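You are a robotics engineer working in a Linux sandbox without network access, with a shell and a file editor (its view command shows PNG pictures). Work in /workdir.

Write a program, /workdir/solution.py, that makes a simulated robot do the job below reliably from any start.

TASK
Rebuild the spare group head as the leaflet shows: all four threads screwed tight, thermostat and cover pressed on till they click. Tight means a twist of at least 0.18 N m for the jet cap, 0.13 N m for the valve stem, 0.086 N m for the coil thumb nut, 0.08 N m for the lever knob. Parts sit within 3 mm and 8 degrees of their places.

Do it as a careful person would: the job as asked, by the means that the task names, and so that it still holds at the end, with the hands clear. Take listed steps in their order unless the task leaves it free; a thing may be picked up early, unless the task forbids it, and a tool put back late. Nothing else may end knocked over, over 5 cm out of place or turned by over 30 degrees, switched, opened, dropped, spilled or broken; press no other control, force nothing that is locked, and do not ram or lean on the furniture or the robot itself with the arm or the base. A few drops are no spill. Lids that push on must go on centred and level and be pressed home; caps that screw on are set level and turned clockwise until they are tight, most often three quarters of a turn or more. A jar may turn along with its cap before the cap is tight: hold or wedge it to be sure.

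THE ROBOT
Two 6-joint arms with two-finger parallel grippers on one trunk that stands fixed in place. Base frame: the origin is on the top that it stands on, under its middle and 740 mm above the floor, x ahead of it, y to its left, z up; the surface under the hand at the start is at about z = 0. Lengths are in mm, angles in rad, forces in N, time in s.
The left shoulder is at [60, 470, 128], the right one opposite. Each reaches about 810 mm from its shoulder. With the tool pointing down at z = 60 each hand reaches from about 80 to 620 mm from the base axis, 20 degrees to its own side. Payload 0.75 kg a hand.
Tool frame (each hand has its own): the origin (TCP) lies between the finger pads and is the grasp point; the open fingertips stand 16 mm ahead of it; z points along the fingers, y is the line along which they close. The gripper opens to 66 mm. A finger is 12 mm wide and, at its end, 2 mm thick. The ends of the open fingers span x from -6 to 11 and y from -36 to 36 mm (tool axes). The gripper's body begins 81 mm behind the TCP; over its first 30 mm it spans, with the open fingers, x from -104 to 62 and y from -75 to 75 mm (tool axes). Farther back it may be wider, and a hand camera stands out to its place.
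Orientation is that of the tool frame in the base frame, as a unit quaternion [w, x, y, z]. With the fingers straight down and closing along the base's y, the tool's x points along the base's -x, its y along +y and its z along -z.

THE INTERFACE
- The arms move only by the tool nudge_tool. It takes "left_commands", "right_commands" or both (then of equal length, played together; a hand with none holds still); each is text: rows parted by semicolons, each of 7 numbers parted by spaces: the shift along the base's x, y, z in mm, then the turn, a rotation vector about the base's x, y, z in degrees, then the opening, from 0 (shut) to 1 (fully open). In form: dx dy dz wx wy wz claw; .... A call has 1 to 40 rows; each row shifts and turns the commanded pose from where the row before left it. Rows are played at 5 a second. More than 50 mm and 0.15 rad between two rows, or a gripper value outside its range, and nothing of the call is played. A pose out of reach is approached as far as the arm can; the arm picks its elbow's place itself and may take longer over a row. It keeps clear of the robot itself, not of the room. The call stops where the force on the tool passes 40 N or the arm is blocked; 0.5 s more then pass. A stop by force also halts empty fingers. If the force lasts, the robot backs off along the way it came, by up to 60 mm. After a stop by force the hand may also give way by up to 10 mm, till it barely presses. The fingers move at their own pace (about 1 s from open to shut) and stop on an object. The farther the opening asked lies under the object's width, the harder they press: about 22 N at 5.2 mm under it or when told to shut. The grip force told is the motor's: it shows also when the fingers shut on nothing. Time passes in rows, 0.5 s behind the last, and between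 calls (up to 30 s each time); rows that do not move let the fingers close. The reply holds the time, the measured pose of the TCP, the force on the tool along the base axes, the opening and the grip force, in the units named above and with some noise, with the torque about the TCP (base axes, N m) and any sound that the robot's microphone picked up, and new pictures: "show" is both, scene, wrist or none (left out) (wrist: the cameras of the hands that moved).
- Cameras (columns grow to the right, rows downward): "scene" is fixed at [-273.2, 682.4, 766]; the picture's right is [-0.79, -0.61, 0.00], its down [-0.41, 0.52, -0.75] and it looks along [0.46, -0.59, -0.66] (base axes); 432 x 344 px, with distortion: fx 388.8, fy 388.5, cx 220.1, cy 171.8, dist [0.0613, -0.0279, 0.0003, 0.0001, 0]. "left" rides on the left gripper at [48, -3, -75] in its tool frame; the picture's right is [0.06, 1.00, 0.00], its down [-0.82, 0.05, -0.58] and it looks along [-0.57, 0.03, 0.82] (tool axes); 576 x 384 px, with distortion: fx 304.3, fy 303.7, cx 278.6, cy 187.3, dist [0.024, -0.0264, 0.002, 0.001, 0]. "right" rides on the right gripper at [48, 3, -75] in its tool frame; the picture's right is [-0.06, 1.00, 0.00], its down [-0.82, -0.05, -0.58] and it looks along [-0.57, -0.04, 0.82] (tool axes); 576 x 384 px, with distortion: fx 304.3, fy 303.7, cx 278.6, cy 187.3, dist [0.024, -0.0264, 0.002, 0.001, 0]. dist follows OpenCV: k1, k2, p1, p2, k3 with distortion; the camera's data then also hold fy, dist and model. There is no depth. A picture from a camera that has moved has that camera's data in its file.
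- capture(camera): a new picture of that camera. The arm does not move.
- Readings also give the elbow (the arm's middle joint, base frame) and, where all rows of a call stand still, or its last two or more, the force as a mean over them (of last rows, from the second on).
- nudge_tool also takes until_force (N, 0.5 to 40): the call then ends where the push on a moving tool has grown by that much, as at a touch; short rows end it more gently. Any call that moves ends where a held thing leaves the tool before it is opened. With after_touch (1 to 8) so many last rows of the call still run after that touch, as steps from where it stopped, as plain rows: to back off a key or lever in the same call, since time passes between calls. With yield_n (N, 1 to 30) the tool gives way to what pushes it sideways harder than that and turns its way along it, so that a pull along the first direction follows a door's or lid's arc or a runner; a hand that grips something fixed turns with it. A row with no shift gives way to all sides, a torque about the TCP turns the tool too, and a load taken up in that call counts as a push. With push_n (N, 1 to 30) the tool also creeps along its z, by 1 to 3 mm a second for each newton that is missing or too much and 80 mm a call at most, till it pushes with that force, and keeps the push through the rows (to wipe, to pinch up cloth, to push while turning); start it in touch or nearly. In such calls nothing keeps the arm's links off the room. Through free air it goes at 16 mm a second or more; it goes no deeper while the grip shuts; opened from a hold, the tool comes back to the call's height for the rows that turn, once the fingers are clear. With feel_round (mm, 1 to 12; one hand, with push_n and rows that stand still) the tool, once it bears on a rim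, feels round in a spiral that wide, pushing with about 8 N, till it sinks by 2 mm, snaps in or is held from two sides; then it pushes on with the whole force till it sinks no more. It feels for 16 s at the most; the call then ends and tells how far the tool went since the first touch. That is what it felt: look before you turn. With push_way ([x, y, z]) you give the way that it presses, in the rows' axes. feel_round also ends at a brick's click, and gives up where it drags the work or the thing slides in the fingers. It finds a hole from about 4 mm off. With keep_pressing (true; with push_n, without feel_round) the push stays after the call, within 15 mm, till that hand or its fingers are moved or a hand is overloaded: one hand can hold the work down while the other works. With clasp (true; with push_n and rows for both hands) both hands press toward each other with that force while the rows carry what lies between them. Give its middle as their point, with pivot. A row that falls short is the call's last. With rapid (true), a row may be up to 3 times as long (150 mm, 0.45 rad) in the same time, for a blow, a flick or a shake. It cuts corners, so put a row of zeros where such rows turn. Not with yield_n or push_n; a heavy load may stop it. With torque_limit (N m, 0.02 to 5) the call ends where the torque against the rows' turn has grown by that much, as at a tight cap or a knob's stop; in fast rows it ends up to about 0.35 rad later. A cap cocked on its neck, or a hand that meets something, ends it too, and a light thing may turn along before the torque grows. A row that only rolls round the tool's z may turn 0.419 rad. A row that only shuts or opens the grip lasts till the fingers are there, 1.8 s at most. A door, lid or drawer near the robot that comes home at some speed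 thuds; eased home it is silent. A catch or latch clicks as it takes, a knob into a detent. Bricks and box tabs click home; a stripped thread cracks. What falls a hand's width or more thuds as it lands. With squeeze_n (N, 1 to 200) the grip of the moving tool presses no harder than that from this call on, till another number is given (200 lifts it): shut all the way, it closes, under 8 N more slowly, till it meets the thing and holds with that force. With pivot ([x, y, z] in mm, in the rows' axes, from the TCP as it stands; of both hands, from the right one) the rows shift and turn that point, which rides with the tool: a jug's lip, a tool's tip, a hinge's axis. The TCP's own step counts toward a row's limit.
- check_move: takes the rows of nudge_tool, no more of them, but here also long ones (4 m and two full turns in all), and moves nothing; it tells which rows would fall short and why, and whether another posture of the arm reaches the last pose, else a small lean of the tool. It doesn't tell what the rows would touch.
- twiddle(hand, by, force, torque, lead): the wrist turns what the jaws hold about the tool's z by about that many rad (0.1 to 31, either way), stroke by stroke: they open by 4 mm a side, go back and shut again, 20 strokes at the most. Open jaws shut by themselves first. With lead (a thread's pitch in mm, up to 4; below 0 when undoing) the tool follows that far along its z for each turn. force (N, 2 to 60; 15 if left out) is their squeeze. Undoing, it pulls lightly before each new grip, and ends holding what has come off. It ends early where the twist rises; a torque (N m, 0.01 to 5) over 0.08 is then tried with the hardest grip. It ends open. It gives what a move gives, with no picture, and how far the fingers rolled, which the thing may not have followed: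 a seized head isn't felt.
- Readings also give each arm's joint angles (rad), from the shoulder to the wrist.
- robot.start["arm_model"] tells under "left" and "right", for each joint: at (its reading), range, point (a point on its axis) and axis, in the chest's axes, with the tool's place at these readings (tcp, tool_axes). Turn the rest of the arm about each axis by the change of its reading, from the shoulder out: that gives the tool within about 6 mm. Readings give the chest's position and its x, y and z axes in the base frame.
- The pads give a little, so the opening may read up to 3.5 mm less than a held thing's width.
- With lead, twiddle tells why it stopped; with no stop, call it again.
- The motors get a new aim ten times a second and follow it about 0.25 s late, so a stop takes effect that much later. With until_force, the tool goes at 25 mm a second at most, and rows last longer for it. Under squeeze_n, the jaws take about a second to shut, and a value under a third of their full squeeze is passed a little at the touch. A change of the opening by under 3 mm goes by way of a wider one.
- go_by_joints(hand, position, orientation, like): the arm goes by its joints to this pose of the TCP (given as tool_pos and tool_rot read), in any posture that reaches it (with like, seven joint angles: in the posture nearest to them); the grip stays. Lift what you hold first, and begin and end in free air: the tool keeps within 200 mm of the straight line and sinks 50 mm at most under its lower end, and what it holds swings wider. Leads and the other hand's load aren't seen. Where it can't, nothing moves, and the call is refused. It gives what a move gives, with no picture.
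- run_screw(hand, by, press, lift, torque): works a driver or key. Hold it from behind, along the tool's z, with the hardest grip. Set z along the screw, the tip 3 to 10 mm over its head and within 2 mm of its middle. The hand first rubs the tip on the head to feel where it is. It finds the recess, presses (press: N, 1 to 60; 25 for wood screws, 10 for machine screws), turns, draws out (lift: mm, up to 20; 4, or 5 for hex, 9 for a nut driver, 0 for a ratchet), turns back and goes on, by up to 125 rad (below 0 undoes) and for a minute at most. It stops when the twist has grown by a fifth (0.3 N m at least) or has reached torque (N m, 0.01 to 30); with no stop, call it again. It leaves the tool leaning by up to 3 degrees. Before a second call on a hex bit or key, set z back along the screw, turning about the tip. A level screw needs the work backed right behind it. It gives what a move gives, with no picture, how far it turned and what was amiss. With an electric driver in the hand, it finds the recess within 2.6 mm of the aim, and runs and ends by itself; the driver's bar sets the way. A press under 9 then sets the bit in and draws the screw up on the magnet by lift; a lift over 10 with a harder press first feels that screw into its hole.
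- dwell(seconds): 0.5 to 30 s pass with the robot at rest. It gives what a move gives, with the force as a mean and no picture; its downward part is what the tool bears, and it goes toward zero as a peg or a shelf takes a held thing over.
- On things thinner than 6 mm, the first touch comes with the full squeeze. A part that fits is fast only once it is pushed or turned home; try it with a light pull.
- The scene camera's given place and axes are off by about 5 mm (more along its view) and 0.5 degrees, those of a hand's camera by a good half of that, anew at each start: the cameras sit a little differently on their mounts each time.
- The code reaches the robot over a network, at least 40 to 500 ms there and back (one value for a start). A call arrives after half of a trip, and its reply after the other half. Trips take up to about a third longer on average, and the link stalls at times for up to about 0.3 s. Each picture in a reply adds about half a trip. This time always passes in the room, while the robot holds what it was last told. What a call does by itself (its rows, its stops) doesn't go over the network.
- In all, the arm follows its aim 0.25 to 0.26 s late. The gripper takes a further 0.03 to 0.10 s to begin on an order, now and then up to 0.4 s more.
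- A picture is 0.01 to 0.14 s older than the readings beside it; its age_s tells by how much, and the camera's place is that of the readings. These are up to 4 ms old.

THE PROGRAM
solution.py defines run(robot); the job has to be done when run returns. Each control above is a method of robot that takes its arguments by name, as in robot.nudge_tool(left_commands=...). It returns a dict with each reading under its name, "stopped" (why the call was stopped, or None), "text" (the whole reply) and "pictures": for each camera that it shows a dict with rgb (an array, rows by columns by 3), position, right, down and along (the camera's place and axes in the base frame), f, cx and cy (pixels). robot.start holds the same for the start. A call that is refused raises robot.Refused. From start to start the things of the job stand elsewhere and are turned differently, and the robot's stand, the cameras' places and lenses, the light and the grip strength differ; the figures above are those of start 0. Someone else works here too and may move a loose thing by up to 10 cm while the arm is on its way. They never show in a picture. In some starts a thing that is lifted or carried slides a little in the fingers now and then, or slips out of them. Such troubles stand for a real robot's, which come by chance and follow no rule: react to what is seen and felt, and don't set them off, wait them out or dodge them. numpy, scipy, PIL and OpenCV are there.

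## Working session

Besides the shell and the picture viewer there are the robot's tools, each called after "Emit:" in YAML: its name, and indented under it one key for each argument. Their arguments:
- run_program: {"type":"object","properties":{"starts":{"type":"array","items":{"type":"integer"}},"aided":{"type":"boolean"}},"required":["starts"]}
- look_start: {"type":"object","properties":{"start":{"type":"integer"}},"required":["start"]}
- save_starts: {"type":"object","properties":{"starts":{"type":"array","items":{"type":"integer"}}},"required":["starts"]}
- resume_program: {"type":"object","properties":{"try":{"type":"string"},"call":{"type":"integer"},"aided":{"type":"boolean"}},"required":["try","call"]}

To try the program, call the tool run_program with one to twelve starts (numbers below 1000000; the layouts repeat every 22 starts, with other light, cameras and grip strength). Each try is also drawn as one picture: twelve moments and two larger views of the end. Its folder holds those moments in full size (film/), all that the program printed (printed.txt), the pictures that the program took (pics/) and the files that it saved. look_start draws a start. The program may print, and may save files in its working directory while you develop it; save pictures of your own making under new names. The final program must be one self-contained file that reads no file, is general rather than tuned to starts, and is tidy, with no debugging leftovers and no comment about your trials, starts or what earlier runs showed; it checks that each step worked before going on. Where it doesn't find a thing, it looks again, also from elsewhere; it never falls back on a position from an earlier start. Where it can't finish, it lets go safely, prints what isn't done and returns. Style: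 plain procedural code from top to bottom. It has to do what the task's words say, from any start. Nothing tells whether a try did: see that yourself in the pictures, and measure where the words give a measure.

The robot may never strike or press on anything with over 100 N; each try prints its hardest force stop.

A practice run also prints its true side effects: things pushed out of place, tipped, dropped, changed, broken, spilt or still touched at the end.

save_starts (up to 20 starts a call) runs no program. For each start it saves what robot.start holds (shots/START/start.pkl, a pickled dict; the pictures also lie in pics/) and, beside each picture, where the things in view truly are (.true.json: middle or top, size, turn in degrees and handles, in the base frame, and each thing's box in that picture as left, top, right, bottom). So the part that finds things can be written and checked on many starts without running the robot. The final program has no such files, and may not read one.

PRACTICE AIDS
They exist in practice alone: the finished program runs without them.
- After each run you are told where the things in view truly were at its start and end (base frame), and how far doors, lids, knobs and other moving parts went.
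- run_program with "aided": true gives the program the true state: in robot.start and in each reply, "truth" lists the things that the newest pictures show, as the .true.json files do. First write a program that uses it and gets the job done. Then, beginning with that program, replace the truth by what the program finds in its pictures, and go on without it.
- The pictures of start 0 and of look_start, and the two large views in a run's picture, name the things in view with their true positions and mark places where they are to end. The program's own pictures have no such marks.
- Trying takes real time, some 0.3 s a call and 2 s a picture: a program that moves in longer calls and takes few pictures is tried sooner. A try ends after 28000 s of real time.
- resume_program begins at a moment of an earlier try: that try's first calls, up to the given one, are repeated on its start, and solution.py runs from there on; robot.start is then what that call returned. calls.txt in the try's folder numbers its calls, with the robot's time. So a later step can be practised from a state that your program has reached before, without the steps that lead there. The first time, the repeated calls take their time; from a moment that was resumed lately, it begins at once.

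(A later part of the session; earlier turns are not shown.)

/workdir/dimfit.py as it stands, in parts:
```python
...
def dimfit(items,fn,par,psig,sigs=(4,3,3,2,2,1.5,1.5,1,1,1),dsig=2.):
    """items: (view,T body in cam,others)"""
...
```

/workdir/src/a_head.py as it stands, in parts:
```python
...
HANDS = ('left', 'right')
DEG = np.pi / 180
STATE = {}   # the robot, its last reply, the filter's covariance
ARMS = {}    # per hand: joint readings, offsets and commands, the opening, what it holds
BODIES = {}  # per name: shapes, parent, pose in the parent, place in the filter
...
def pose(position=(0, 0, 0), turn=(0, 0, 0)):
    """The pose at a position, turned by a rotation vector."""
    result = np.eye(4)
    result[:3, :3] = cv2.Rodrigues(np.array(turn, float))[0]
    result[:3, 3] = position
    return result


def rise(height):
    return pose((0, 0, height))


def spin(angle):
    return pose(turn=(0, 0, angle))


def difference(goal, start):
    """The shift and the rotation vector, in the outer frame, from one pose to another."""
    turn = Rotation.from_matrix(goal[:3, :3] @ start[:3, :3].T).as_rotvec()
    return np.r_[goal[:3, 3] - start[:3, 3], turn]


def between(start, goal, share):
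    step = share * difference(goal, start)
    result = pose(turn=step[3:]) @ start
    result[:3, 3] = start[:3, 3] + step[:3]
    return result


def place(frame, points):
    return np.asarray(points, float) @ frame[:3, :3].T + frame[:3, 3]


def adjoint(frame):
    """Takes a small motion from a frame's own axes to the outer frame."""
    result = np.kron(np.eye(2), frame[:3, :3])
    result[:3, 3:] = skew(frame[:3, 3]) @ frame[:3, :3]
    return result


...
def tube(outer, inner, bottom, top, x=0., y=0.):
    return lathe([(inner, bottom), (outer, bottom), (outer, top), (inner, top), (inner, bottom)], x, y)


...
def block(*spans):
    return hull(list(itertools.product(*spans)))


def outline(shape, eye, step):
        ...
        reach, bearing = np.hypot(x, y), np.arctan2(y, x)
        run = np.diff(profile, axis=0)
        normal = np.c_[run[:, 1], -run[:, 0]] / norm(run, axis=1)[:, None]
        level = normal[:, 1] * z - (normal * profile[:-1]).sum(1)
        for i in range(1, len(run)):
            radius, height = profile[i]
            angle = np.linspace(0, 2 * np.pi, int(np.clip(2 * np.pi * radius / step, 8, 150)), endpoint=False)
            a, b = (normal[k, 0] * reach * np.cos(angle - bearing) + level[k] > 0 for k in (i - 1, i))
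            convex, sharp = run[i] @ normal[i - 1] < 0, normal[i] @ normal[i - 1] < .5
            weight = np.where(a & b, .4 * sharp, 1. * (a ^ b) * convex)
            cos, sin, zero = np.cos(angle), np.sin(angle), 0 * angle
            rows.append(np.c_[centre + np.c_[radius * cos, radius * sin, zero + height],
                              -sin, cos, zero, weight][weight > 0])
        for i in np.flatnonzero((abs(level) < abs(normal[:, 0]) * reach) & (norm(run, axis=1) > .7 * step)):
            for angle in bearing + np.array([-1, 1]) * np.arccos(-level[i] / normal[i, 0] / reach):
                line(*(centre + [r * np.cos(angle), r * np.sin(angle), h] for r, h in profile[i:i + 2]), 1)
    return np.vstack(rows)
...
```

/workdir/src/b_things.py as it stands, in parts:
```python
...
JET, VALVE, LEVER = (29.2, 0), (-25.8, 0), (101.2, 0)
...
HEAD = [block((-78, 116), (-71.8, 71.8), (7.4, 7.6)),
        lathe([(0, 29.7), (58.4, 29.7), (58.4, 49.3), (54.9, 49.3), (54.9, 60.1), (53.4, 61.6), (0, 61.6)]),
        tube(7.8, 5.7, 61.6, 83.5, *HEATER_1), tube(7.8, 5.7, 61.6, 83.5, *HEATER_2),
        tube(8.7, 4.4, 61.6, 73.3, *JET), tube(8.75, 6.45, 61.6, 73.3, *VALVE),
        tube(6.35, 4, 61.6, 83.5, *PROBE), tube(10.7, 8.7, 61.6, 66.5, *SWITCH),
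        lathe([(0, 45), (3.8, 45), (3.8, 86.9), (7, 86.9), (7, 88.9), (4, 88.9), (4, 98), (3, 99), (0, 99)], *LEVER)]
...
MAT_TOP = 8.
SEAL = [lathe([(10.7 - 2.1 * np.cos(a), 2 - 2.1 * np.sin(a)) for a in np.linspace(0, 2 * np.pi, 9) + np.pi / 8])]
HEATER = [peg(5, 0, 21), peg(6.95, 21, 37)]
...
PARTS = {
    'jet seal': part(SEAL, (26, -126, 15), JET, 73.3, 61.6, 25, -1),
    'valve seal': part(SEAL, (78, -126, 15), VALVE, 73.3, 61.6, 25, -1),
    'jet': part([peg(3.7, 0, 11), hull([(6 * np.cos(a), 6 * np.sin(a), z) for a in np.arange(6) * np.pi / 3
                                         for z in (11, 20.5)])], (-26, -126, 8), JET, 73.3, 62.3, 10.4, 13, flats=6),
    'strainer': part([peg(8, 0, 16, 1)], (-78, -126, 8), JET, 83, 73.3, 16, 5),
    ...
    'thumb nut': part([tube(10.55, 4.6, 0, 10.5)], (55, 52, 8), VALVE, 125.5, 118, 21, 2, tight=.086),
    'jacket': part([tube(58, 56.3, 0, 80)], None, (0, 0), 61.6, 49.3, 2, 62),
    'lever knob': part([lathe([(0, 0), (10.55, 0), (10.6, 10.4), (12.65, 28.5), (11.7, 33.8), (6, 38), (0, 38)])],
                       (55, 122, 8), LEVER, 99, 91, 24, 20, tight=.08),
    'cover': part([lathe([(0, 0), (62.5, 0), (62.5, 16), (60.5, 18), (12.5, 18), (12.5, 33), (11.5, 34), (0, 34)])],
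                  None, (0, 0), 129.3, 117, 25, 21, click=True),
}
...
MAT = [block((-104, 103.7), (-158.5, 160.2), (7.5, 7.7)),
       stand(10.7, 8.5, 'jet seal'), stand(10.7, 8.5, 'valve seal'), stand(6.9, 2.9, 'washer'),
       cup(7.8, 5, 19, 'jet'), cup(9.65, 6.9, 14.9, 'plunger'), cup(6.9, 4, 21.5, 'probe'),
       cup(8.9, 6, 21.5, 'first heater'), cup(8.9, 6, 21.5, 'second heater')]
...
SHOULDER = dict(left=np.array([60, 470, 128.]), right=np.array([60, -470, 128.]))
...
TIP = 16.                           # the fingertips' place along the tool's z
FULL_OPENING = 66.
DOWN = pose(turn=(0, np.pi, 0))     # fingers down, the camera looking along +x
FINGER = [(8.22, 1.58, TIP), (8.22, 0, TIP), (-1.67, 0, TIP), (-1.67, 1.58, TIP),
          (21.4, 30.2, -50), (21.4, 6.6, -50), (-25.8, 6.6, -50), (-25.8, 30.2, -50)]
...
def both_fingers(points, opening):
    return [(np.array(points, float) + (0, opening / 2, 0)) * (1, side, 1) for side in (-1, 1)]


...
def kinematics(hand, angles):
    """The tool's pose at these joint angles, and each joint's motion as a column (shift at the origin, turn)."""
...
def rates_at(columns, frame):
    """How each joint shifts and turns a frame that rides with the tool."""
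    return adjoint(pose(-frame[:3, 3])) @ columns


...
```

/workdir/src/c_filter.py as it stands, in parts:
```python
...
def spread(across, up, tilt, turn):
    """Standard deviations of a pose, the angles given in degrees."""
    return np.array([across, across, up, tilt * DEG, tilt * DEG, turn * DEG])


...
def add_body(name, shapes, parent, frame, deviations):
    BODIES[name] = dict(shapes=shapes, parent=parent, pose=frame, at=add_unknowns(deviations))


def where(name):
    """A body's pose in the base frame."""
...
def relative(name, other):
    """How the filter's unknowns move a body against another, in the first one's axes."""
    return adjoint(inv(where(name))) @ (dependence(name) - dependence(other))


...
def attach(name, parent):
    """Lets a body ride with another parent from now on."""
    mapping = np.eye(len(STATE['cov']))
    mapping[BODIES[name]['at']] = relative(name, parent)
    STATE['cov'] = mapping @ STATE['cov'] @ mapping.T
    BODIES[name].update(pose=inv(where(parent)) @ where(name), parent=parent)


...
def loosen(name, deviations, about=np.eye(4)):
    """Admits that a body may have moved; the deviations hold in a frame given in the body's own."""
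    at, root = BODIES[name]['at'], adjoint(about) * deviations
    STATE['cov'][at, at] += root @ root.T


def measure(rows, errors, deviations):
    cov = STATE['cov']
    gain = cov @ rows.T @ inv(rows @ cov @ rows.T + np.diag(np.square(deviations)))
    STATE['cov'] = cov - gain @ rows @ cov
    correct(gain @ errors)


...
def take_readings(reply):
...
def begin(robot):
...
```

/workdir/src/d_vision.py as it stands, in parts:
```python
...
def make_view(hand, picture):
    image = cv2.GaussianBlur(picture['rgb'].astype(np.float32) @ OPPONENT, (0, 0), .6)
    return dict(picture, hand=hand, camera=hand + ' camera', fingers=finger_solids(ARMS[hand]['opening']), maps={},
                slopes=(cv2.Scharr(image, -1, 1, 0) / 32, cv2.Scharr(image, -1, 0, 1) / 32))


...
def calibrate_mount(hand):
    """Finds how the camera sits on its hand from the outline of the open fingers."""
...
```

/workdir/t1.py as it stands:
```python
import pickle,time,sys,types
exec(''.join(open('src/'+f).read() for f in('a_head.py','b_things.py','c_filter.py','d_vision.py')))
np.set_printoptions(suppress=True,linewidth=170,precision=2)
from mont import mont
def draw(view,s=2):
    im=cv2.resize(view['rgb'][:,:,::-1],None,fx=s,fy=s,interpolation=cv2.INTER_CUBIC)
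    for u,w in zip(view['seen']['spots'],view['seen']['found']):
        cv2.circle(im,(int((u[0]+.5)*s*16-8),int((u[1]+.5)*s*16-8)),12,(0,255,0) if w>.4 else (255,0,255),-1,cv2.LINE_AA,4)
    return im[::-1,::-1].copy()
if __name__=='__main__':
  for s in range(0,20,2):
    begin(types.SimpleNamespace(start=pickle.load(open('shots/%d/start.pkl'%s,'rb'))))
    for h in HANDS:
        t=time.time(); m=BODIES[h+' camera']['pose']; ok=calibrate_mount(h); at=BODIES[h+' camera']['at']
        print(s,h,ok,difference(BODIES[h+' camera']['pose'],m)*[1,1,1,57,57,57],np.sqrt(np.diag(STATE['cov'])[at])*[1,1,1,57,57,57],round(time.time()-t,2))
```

View /workdir/v/a.png

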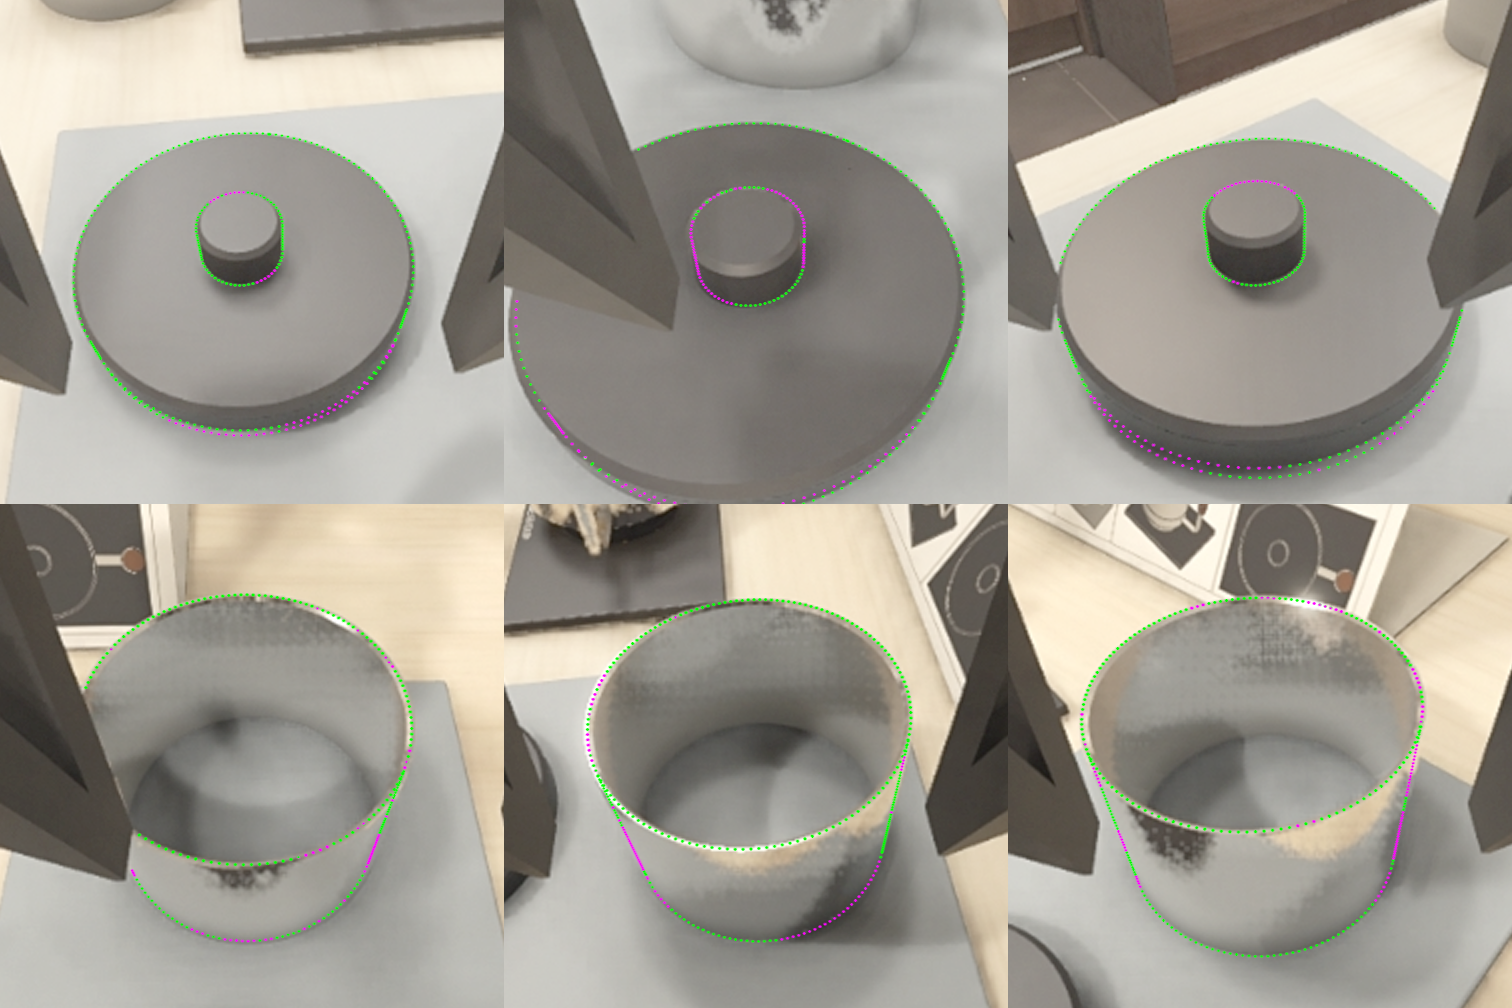

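```bash
cd /workdir/src && python3 - <<'E'
s=open('a_head.py').read()
s=s.replace("normal[i] @ normal[i - 1] < .5","normal[i] @ normal[i - 1] < .75")
open('a_head.py','w').write(s)
s=open('b_things.py').read()
s=s.replace("np.linspace(0, 2 * np.pi, 9) + np.pi / 8","np.linspace(0, 2 * np.pi, 13) + np.pi / 4")
s=s.replace("(6 * np.cos(a), 6 * np.sin(a), z)","(5.9 * np.sin(a), 5.9 * np.cos(a), z)").replace("(11, 20.5)])], (-26, -126, 8), JET, 73.3, 62.3, 10.4, 13, flats=6)","(11, 20.4)])], (-26, -126, 8), JET, 73.3, 62.3, 10.4, 13, turns=(-90, -30, 30, 90))")
s=s.replace("flats=4","turns=(-90, 0, 90)")
s=s.replace("(62.5, 0), (62.5, 16), (60.5, 18), (12.5, 18), (12.5, 33), (11.5, 34), (0, 34)]","(60, 0), (60.3, 17.5), (58, 19.8), (14.4, 19.8), (14.4, 32.5), (12.9, 34), (0, 34)]").replace("129.3, 117, 25, 21","129.3, 117, 29, 22")
s=s.replace("tube(58, 56.3, 0, 80)","tube(57.8, 56.3, 0, 80)")
open('b_things.py','w').write(s)
E
cat > e_motion.py <<'E'
# ---------------------------------------------------------------- moving

JOINT_NOISE = np.array([1, 2, 2, 1, 1, 1]) / 1000   # how far from its aim a driven joint comes to rest
ROUGH = spread(1.2, 1.2, .2, .5)                    # what counts as equally bad errors on the way ...
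FINE = spread(.2, .8, .5, 2)                        # ... and just before a touch
FINGERTIPS = rise(TIP)


def call(control, **arguments):
    reply = getattr(STATE['robot'], control)(**arguments)
    take_readings(reply)
    return reply


def slack(hand, angles):
    """By friction each joint rests anywhere in a band beside its command: the bands' middles and half widths."""
    reach = norm(kinematics(hand, angles)[0][:2, 3] - SHOULDER[hand][:2])
    return (np.array([0, .07 * reach - 22, 5, 0, 1, 0]) / 1000 + ARMS[hand]['sag'],
            np.array([3.5, 5 + .025 * reach, 8.5, 3, 5, 1.5]) / 1000)


def lead(hand):
    """Per joint, from -1 to 1: toward which edge of its band the command pulls it."""
    arm = ARMS[hand]
    middle, half = slack(hand, arm['angles'])
    return np.clip((arm['command'] + middle - arm['angles']) / half, -1, 1)


def follow(hand, path, take_up=.0005, opening=None, rest=0, touch=False, **options):
    """Plays a path of joint angles, each command set ahead of its joint by the friction band."""
    arm = ARMS[hand]
    if opening is not None:
        arm['claw'] = float(np.clip(opening / FULL_OPENING, 0, 1))
    start = previous = arm['angles']
    side, driven, command, rows = lead(hand), np.zeros(6, bool), arm['command'], []
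    for angles in path:
        driven = abs(angles - previous) > 1e-5
        side = np.clip(side + 2 * (angles - previous) / take_up * len(path) ** .5, -1, 1)
        middle, half = slack(hand, angles)
        aim = angles - middle + half * np.where(driven, side, side.clip(-.7, .7))
        step = difference(kinematics(hand, aim)[0], kinematics(hand, command)[0])
        count = int(max(norm(step[:3]) / 48, norm(step[3:]) / .145)) + 1
        rows += [np.r_[step[:3], step[3:] / DEG] / count] * count
        previous, command = angles, aim
    rows += [np.zeros(6)] * rest
    for first in range(0, len(rows), 40):
        text = ';'.join(' '.join('%.4f' % value for value in (*row, arm['claw'])) for row in rows[first:first + 40])
        reply = call('nudge_tool', **{hand + '_commands': text}, **options)
        if reply['stopped']:
            arm['command'] = arm['angles']
            return False
    arm['command'] = command
    if not touch:
        asked = previous - start
        stuck = (abs(asked) > .001) & ((arm['angles'] - start) * asked < .3 * asked ** 2)
        if path:
            arm['sag'] = arm['sag'] + driven * (.7 * (arm['angles'] - previous).clip(-.015, .015)
                                                - .25 * stuck * side * half)
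    return True


def solve(hand, angles, goal, carried, tolerance=ROUGH, free=slice(None)):
    """The joint readings, near these, at which a frame that rides with the tool comes closest to a goal."""
    angles = angles.copy()
    for _ in range(25):
        tool, columns = kinematics(hand, angles + ARMS[hand]['offsets'])
        frame = tool @ BODIES[hand]['pose'] @ carried
        rates = rates_at(columns, frame)[:, free] / tolerance[:, None]
        step = np.linalg.lstsq(rates, difference(goal, frame) / tolerance, rcond=None)[0]
        angles[free] += step / max(1, norm(step) / .3)
        if norm(step) < 1e-4:
            break
    return angles


def miss(hand, goal, carried):
    return difference(goal, where(hand) @ carried)


def steer(hand, goal, carried, tolerance=FINE, pace=8., **options):
    """A short straight move. Joints that would have to turn back through their friction band stay as they are,
    where the others can make up for them."""
    arm, start = ARMS[hand], where(hand) @ carried
    error = difference(goal, start)
    rates = rates_at(kinematics(hand, arm['angles'] + arm['offsets'])[1], start) / tolerance[:, None]
    side, half = lead(hand), slack(hand, arm['angles'])[1]

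    def cost(free):
        step = np.linalg.lstsq(rates[:, free], error / tolerance, rcond=None)[0]
        doubt = (JOINT_NOISE[free] + .2 * half[free] * abs(np.sign(step) - side[free])) * norm(rates[:, free], axis=0)
        return norm(rates[:, free] @ step - error / tolerance) ** 2 + norm(doubt) ** 2

    free = min((list(joints) for size in range(1, 7) for joints in itertools.combinations(range(6), size)), key=cost)
    count = int(max(norm(error[:3]) / pace, norm(error[3:]) / .1)) + 1
    path = [arm['angles']]
    for row in range(count):
        path.append(solve(hand, path[-1], between(start, goal, (row + 1) / count), carried, tolerance, free))
    return follow(hand, path[1:], **options)


def settle(hand, goal, carried, across, up, tries=5):
    """Corrects until the carried frame lies this close to its goal."""
    for attempt in range(tries + 1):
        error = miss(hand, goal, carried)
        if norm(error[:2]) < across and abs(error[2]) < up:
            return True
        if attempt == tries or not steer(hand, goal, carried, ROUGH if norm(error[:2]) > 3 else FINE):
            return False


def pillars(skip=()):
    """The known things as upright cylinders: rows of x, y, radius and top."""
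    rows = [(*SHOULDER[hand][:2], 75, 170) for hand in HANDS]
    for name, body in BODIES.items():
        if body['shapes'] and name not in skip and body['parent'] not in HANDS:
            frame = where(name)
            for shape in body['shapes']:
                if 'profile' in shape:
                    for radius, height in shape['profile']:
                        x, y, z = place(frame, shape['centre'] + (0, 0, height))
                        rows.append((x, y, radius, z + radius * norm(frame[2, :2])))
                elif name in PARTS:
                    corners = place(frame, shape['corners'])
                    middle = corners.mean(0)[:2]
                    rows.append((*middle, norm(corners[:, :2] - middle, axis=1).max(), corners[:, 2].max()))
    return np.array(rows)


def travel(hand, goal, carried=FINGERTIPS, margin=22., **options):
    """A long move: up over what stands between, across and down. The carried frame is the lowest thing moved."""
    start = where(hand) @ carried
    things = pillars()[len(HANDS):]
    line = np.linspace(start[:2, 3], goal[:2, 3], 30)
    near = (norm(line[:, None] - things[:, :2], axis=2).min(0) - things[:, 2] < 75)
    height = max(start[2, 3], goal[2, 3], things[near, 3].max(initial=0) + margin)
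    corners = [start, rise(height - start[2, 3]) @ start, rise(height - goal[2, 3]) @ goal, goal]
    path = [ARMS[hand]['angles']]
    for first, second in zip(corners, corners[1:]):
        step = difference(second, first)
        size = max(norm(step[:3]) / 28, norm(step[3:]) / .1)
        if size > .1:
            for share in np.linspace(0, 1, int(size) + 3)[1:]:
                share = (share + np.sin(np.pi / 2 * share) ** 2) / 2
                path.append(solve(hand, path[-1], between(first, second, share), carried))
    return follow(hand, path[1:], take_up=.015, rest=options.pop('rest', 1), **options)


def fingers(hand, opening, rest=1, **options):
    return follow(hand, [], opening=opening, rest=rest, **options)


def crowding(tool, opening, things):
    """How hard the hand would crowd the things at this tool pose."""
    rungs = np.linspace(FINGER[:4], FINGER[4:], 12).reshape(4 * 12, 3)
    knuckle = list(itertools.product(np.linspace(-30, 26, 6), np.linspace(5, 50, 5), [-39]))
    body = list(itertools.product(np.linspace(-104, 75, 12), np.linspace(-75, 75, 10), [-75]))
    points = place(tool, np.vstack([*both_fingers(rungs, opening), *both_fingers(knuckle, opening), body]))
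    gap = np.maximum(norm(points[:, None, :2] - things[:, :2], axis=2) - things[:, 2], points[:, 2:] - things[:, 3])
    return ((8 - gap.min(0)).clip(0) ** 2).sum()


E
cat > f_job.py <<'E'
# ---------------------------------------------------------------- looking

def family(anchor, hand):
    return [name for name, body in BODIES.items()
            if body['shapes'] and (name == anchor or body['parent'] in (anchor, hand))]


def look(hand, anchor):
    pictures = STATE['reply']['pictures']
    if hand not in pictures:
        pictures = call('capture', camera=hand)['pictures']
    view = make_view(hand, pictures[hand])
    names = family(anchor, hand)
    return fit(view, names, [anchor] + [name for name in names if BODIES[name]['parent'] == hand])


def view_from(hand, target, distance, bearing, anchor):
    """Looks at a point from this distance, with the fingers straight down."""
    tool = spin(bearing) @ DOWN
    camera = tool @ BODIES[hand + ' camera']['pose']
    tool[:3, 3] = target - distance * camera[:3, :3] @ (0, -.2, .98) - camera[:3, 3]
    travel(hand, tool @ FINGERTIPS, opening=FULL_OPENING, rest=2, show='wrist')
    return look(hand, anchor)


# ---------------------------------------------------------------- handling

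def home(name, height):
    return where('head') @ pose((*PARTS[name]['socket'], height))


def top_of(name):
    return max(shape['profile'][:, 1].max() if 'profile' in shape else shape['corners'][:, 2].max()
               for shape in PARTS[name]['shapes'])


def grasp_for(name):
    """The fingertips' frame in the part's own, turned so that the hand has most room at both ends of the way."""
    spec, things = PARTS[name], pillars([name])

    def grasp(turn):
        return rise(spec['grip']) @ spin(turn * DEG) @ DOWN @ pose((0 if 'tight' in spec else -3, 0, 0))

    def cost(turn):
        tool = grasp(turn) @ inv(FINGERTIPS)
        return (crowding(where(name) @ tool, spec['width'] + 10, things) + abs(turn) / 10
                + crowding(home(name, spec['seat']) @ tool, spec['width'] + 6, things))

    return grasp(min(spec.get('turns', range(-90, 91, 15)), key=cost))


def pick(hand, name):
    spec, grasp = PARTS[name], grasp_for(name)
    above = top_of(name) - spec['grip']
    travel(hand, rise(above + 22) @ where(name) @ grasp, opening=spec['width'] + 30, rest=2, show='wrist')
    look(hand, BODIES[name]['parent'] or name)
    goal = where(name) @ grasp
    steer(hand, rise(above + 8) @ goal, FINGERTIPS, ROUGH, opening=spec['width'] + 10)
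    settle(hand, rise(above + 5) @ goal, FINGERTIPS, 2, 4)
    steer(hand, rise(3) @ goal, FINGERTIPS)
    steer(hand, rise(.5) @ goal, FINGERTIPS)
    settle(hand, goal, FINGERTIPS, .6, 1)
    fingers(hand, 0, squeeze_n=20)
    attach(name, hand)
    contact = rise(spec['grip'] + 2) @ np.block([[grasp[:3, :3], np.zeros((3, 1))], [np.zeros(3), 1]])
    loosen(name, np.array([.3, 1, .3, 1 * DEG, 1.5 * DEG, .5 * DEG]), contact)
    inside = BODIES[name]['pose'] @ contact
    measure((adjoint(inv(contact)) @ relative(name, hand))[1:2], [-inside[1, 3]], [.15])
    carried = BODIES[name]['pose']
    steer(hand, rise(20) @ where(name), carried)


def insert(hand, name):
    spec = PARTS[name]
    mouth, seat = spec['mouth'], spec['seat']
    travel(hand, home(name, mouth + 20), BODIES[name]['pose'], rest=2, show='wrist')
    look(hand, 'head')
    steer(hand, home(name, mouth + 11), BODIES[name]['pose'], ROUGH)
    steer(hand, home(name, mouth + 6), BODIES[name]['pose'], rest=1, show='wrist')
    look(hand, 'head')
    carried = BODIES[name]['pose']
    steer(hand, home(name, mouth + 3), carried)
    settle(hand, home(name, mouth + 2), carried, .35, 1.5)
    steer(hand, home(name, mouth - 5), carried, pace=4, touch=True)
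    steer(hand, home(name, seat - 3), carried, pace=5, touch=True, rest=1, show='wrist')
    look(hand, 'head')


def release(hand, name):
    spec = PARTS[name]
    attach(name, 'head')
    fingers(hand, spec['width'] + 6)
    put(name, 'head', pose((*spec['socket'], spec['seat'])), spread(.5, 2, 1, 3))
    steer(hand, rise(top_of(name) - spec['grip'] + 12) @ where(hand), np.eye(4))
    fingers(hand, 60, show='wrist')
    look(hand, 'head')


def screw(hand, name):
    spec = PARTS[name]
    reply = call('twiddle', hand=hand, by=14, force=15, torque=1.3 * spec['tight'], lead=1.5)
    ARMS[hand]['command'] = ARMS[hand]['angles']


def survey():
    for hand in HANDS:
        calibrate_mount(hand)
    add_body('mat', MAT, None, pose((140, 265, 0), (0, 0, -np.pi / 2)), spread(20, .1, .03, 6))
    for name, spec in PARTS.items():
        if spec['slot']:
            add_body(name, spec['shapes'], 'mat', pose(spec['slot']), spread(.3, .05, .3, .5))
    add_body('head', HEAD, None, pose((155, 30, 0), (0, 0, -np.pi / 2)), spread(25, .1, .03, 15))
    view_from('left', where('mat')[:3, 3], 300, 0, 'mat')
    view_from('left', where('mat')[:3, 3], 220, -80 * DEG, 'mat')
    view_from('left', where('head')[:3, 3] + (0, 0, 50), 260, -90 * DEG, 'head')
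    view_from('left', where('head')[:3, 3] + (0, 0, 50), 190, -30 * DEG, 'head')


def fit_part(name):
    pick('left', name)
    insert('left', name)
    if 'tight' in PARTS[name]:
        screw('left', name)
    release('left', name)


def run(robot):
    begin(robot)
    survey()
    for name in list(PARTS)[:-3]:
        fit_part(name)
E
cat > dev.py <<'E'


# ======== DEV ONLY
import pickle, time, os, traceback, sys
np.set_printoptions(suppress=True, linewidth=200, precision=2)
DEV = dict(calls=0, n=0, truth={})
def log(*a):
    with open('log.txt', 'a') as f: print(*a, file=f)
def _wrap(name, after):
    f = globals()[name]
    def g(*a, **k):
        r = f(*a, **k); after(r, *a, **k); return r
    globals()[name] = g
def _call(r, control, **k):
    DEV['calls'] += 1
    t = r.get('truth')
    if t:
        for x in (t['things'] if isinstance(t, dict) else t): DEV['truth'].setdefault(DEV['calls'], []).append(x)
    extra = [l for l in r['text'].split('\n') if not any(l.startswith(p) for p in ('clock', 'left_', 'right_', 'chest'))]
    if r['stopped'] or control not in ('nudge_tool', 'capture') or any('sound' in l or 'hear' in l for l in extra):
        log('   !', DEV['calls'], control, {a: b for a, b in k.items() if 'commands' not in a}, r['stopped'], '|', ' / '.join(extra)[:600], [x for x in r if not x.startswith(('left', 'right', 'chest')) and x not in ('text', 'clock', 'pictures', 'stopped', 'truth')])
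    with open('calls.pkl', 'ab') as f: pickle.dump((DEV['calls'], control, k, {a: b for a, b in r.items() if a != 'pictures'}, {h: dict(a) for h, a in ARMS.items()}), f)
_wrap('call', _call)
def _mv(tag):
    def after(r, hand, goal, carried=FINGERTIPS, *a, **k):
        e = -miss(hand, goal, carried); rp = STATE['reply']
        log('  %d %s %s t%.0f z%.1f err %5.2f %5.2f %5.2f rot %4.1f %4.1f %4.1f lead %s w%.1f F%s' % (DEV['calls'], hand[0], tag, rp['clock'], goal[2, 3], *e[:3], *e[3:] / DEG, ''.join('+' if x > .6 else '-' if x < -.6 else '0' for x in lead(hand)), rp[hand + '_grip_width'], rp[hand + '_ft_force']))
    return after
_wrap('steer', _mv('st')); _wrap('travel', _mv('TR'))
def _fing(r, hand, opening, *a, **k): log('  %d fingers %.1f -> %.1f F%.1f' % (DEV['calls'], opening, ARMS[hand]['opening'], STATE['reply'][hand + '_gripper_force']))
_wrap('fingers', _fing)
def _fit(q, view, names, *a, **k):
    DEV['n'] += 1; hand = view['hand']
    held = [n for n in names if BODIES[n]['parent'] == hand]
    log(' LOOK %d call %d' % (DEV['n'], DEV['calls']), ' '.join('%s %.2f/%d' % (n.replace(' ', '_'), x, c) for n, (x, c) in q.items() if c > 3 and (x < .5 or n in held or n in ('head', 'mat', DEV.get('part')))), *[difference(BODIES[n]['pose'] @ rise(0), pose(turn=(0, 0, 0)))[:3] for n in held], *[BODIES[n]['pose'][:2, 2] / DEG for n in held])
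    n = DEV.get('part')
    if n in BODIES and 'head' in BODIES and DEV['calls'] in DEV['truth']:
        T = DEV['truth'][DEV['calls']]; H = [x for x in T if 'head' in x['name']]
        if H and 'head' in names:
            Hf = pose((*H[0]['centre'][:2], 0), (0, 0, H[0]['yaw'] * DEG)) @ pose((-19, 0, 0)); est = place(inv(where('head')) @ where(n), (0, 0, top_of(n) / 2))
            c = min(T, key=lambda x: norm(place(inv(Hf), x['centre']) - est) + 100 * (n.split()[-1] not in x['name']))
            log('    truth', c['name'], place(inv(Hf), c['centre']), 'tilt', c['tilt'], 'yaw', c['yaw'], c['foot_top_z'], 'est', est, {a: b for a, b in c.items() if a not in ('name', 'centre', 'size', 'yaw', 'tilt', 'foot_top_z', 'box')})
    with open('look%03d.pkl' % DEV['n'], 'wb') as f:
        pickle.dump(dict(view={a: view[a] for a in ('rgb', 'f', 'fy', 'cx', 'cy', 'dist', 'hand')}, seen={a: view['seen'][a].astype(np.float32) for a in ('spots', 'found')} if 'seen' in view else None, names=names, q=q, part=DEV.get('part'), opening=ARMS[hand]['opening'], poses={m: where(m) for m in BODIES}, parents={m: b['parent'] for m, b in BODIES.items()}, call=DEV['calls']), f)
_wrap('fit', _fit)
def checkpoint(tag):
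    log('== %s  call %d  t %.0f' % (tag, DEV['calls'], STATE['reply']['clock']))
    with open('ck%04d.pkl' % DEV['calls'], 'wb') as f: pickle.dump((STATE['cov'], {a: b for a, b in STATE.items() if a not in ('robot', 'reply', 'cov')}, ARMS, BODIES, DEV['calls']), f)
def _mark(name):
    f = globals()[name]
    def g(*a, **k):
        for x in a:
            if isinstance(x, str) and x in PARTS: DEV['part'] = x
        checkpoint(name + ' ' + ' '.join(x for x in a if isinstance(x, str))); return f(*a, **k)
    globals()[name] = g
for _n in ('pick', 'insert', 'screw', 'release'): _mark(_n)
def resume(robot, path):
    cov, st, arms, bodies, DEV['calls'] = pickle.load(open(path, 'rb'))
    STATE.update(st, robot=robot, reply=robot.start, cov=cov); ARMS.update(arms); BODIES.clear(); BODIES.update(bodies)
    for n, b in BODIES.items():
        if n in PARTS: b['shapes'] = PARTS[n]['shapes']
        if n == 'head': b['shapes'] = HEAD
        if n == 'mat': b['shapes'] = MAT
    take_readings(robot.start)
_run = run
def run(robot):
    try: script(robot)
    except Exception:
        log(traceback.format_exc()); print(traceback.format_exc()[-600:])
    log('END calls', DEV['calls'], 'clock', STATE['reply']['clock'], 'cpu', time.process_time())
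E
cd .. && cat > mk.sh <<'E'
#!/bin/bash
# usage: mk.sh [final]   (dev script is read from stdin)
cd /workdir
cat src/[a-z]_*.py > core.py
if [ "$1" = final ]; then cp core.py solution.py; else cat core.py src/dev.py - > solution.py; fi
python3 -m py_compile solution.py && wc -l core.py
E
chmod +x mk.sh && ./mk.sh <<'E'
def script(robot):
    begin(robot); survey()
    for name in list(PARTS)[:4]: fit_part(name)
    pick('left','jet cap'); insert('left','jet cap'); checkpoint('end')
E
cat > fake.py <<'E'
# crude offline robot, only to catch exceptions
import pickle,numpy as np,os,sys
os.makedirs('/tmp/fk',exist_ok=True); src=open('/workdir/solution.py').read(); st=pickle.load(open('/workdir/shots/0/start.pkl','rb')); os.chdir('/tmp/fk'); os.system('rm -f *')
G={}; exec(src,G)
class R:
    start=st
    def __init__(s): s.r=dict(st); s.q={h:G['joint_angles'](st,h) for h in('left','right')}
    def nudge_tool(s,show=None,**k):
        s.r=dict(s.r)
        for h in s.q:
            if h+'_commands' in k:
                for row in k[h+'_commands'].split(';'):
                    v=np.array(row.split(),float); assert np.linalg.norm(v[:3])<=50 and np.linalg.norm(v[3:6])<8.6
                    T=G['kinematics'](h,s.q[h])[0]; g=G['pose'](turn=np.radians(v[3:6]))@T; g[:3,3]=T[:3,3]+v[:3]
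                    for _ in range(4): T,c=G['kinematics'](h,s.q[h]); s.q[h]=s.q[h]+np.linalg.solve(G['rates_at'](c,T),G['difference'](g,T))
                    s.r['clock']+=.2
                T=G['kinematics'](h,s.q[h])[0]; s.r[h+'_tool_pos']=T[:3,3]; s.r[h+'_tool_rot']=np.roll(G['Rotation'].from_matrix(T[:3,:3]).as_quat(),1); s.r[h+'_joint angles']=np.insert(s.q[h],2,0)
        return s.r
    def capture(s,**k): return s.r
    twiddle=dwell=capture
G['run'](R())
E
OPENBLAS_NUM_THREADS=1 python3 fake.py; head -c 2500 /tmp/fk/log.txt; tail -3 /tmp/fk/log.txt
```

```text
884 core.py
 LOOK 1 call 0 
 LOOK 2 call 0 
  1 l TR t3 z182.2 err -0.40 -0.99 -3.15 rot  0.4 -0.0 -0.1 lead 00+0-0 w66.1 F[0.6, 0.1, 0.7]
 LOOK 3 call 1 mat 0.09/293 jet_seal 0.01/45 valve_seal 0.01/28 jet 0.05/30 strainer 0.00/44 jet_cap 0.01/72 plunger 0.01/50 spring 0.02/26 valve_stem 0.06/100 first_heater 0.01/33 second_heater 0.01/33 coil 0.03/86 washer 0.05/35 lever_knob 0.05/28
  2 l TR t8 z109.0 err  0.07  0.16 -2.26 rot  0.4  0.3  0.1 lead 0++0-0 w66.1 F[0.6, 0.1, 0.7]
 LOOK 4 call 2 mat 0.06/315 jet_seal 0.12/36 jet 0.23/35 plunger 0.02/56 valve_stem 0.02/40 first_heater 0.02/47 second_heater 0.01/9 thermostat 0.00/45 probe 0.03/39 coil 0.03/116 washer 0.02/50 thumb_nut 0.02/50 lever_knob 0.01/27
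  3 l TR t11 z195.8 err -0.90 -1.56  6.55 rot -0.7 -0.2 -0.2 lead ++000- w66.1 F[0.6, 0.1, 0.7]
 LOOK 5 call 3 head 0.05/705
  4 l TR t14 z131.6 err -0.45  1.25 -1.37 rot -0.0  0.1  0.1 lead +++00- w66.1 F[0.6, 0.1, 0.7]
 LOOK 6 call 4 head 0.01/719
== pick left jet seal  call 4  t 14
  5 l TR t18 z41.0 err  0.35  1.29 -2.38 rot  0.4 -0.1 -0.1 lead +++--- w66.1 F[0.6, 0.1, 0.7]
 LOOK 7 call 5 mat 0.04/158 jet_seal 0.01/92 valve_seal 0.04/82 plunger 0.05/58 valve_stem 0.02/157
  6 l st t18 z27.0 err -0.19  0.48 -0.77 rot  0.1 -0.1 -0.1 lead +++--- w66.1 F[0.6, 0.1, 0.7]
  7 l st t18 z17.0 err  0.28 -0.96  0.59 rot  0.8 -0.2  0.2 lead +++--0 w66.1 F[0.6, 0.1, 0.7]
  8 l st t19 z14.5 err -0.23 -0.59  1.20 rot  1.3 -0.2  0.1 lead +++--0 w66.1 F[0.6, 0.1, 0.7]
  9 l st t19 z14.0 err  0.26 -0.70  0.89 rot  1.5 -0.3  0.1 lead +++--0 w66.1 F[0.6, 0.1, 0.7]
  10 l st t19 z14.0 err -0.20 -0.80  0.18 rot  1.7 -0.2  0.1 lead +++--0 w66.1 F[0.6, 0.1, 0.7]
  11 l st t19 z14.0 err -0.06 -0.93 -0.53 rot  1.9 -0.2  0.2 lead +++--0 w66.1 F[0.6, 0.1, 0.7]
  12 l st t19 z14.0 err  0.17  0.69  1.10 rot  2.4 -0.2 -0.0 lead +++-00 w66.1 F[0.6, 0.1, 0.7]
  13 l st t20 z14.0 err  0.13 -2.96  2.56 rot  1.4 -0.1  0.1 lead +++-00 w66.1 F[0.6, 0.1, 0.7]
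  14 fingers 0.0 -> 66.1 F0.0
  15 l st t20 z35.0 err  0.05 -1.32  6.75 rot -3.2  0.2  0.4 lead +0+-00 w66.1 F[0.6, 0.1, 0.7]
== insert left jet seal  call 15  t 20
  16 l TR t24 z93.3 err  3.16 -1.06 -0.73 rot -0.3 -0.1  0.2 lead +++-00 w66.1 F[0.6, 0.1, 0.7]
 LOOK 8 call 16 jet_seal 0.01/136 head 0.02/454 [ 5.92 -0.01 17.75] [1.16 0.43]
  17 l st t24 z84.3 err -0.13 -0.62  2.50 rot -0.4  0.0  0.1 lead +++--0 w66.1 F[0.6, 0.1, 0.7]
  18 l st t25 z79.3 err  0.29 -0.39  0.83 rot  0.3  0.2 -1.0 lead +++--0 w66.1 F[0.6, 0.1, 0.7]
 LOOK 9 call 18 j LOOK 30 call 121 jet_seal 0.03/23 jet_cap 0.01/158 head 0.02/411 [ 0.49  0.02 31.12] [-0.44 -0.04]
== end  call 121  t 87
END calls 121 clock 87.0000000000007 cpu 15.543350352
```

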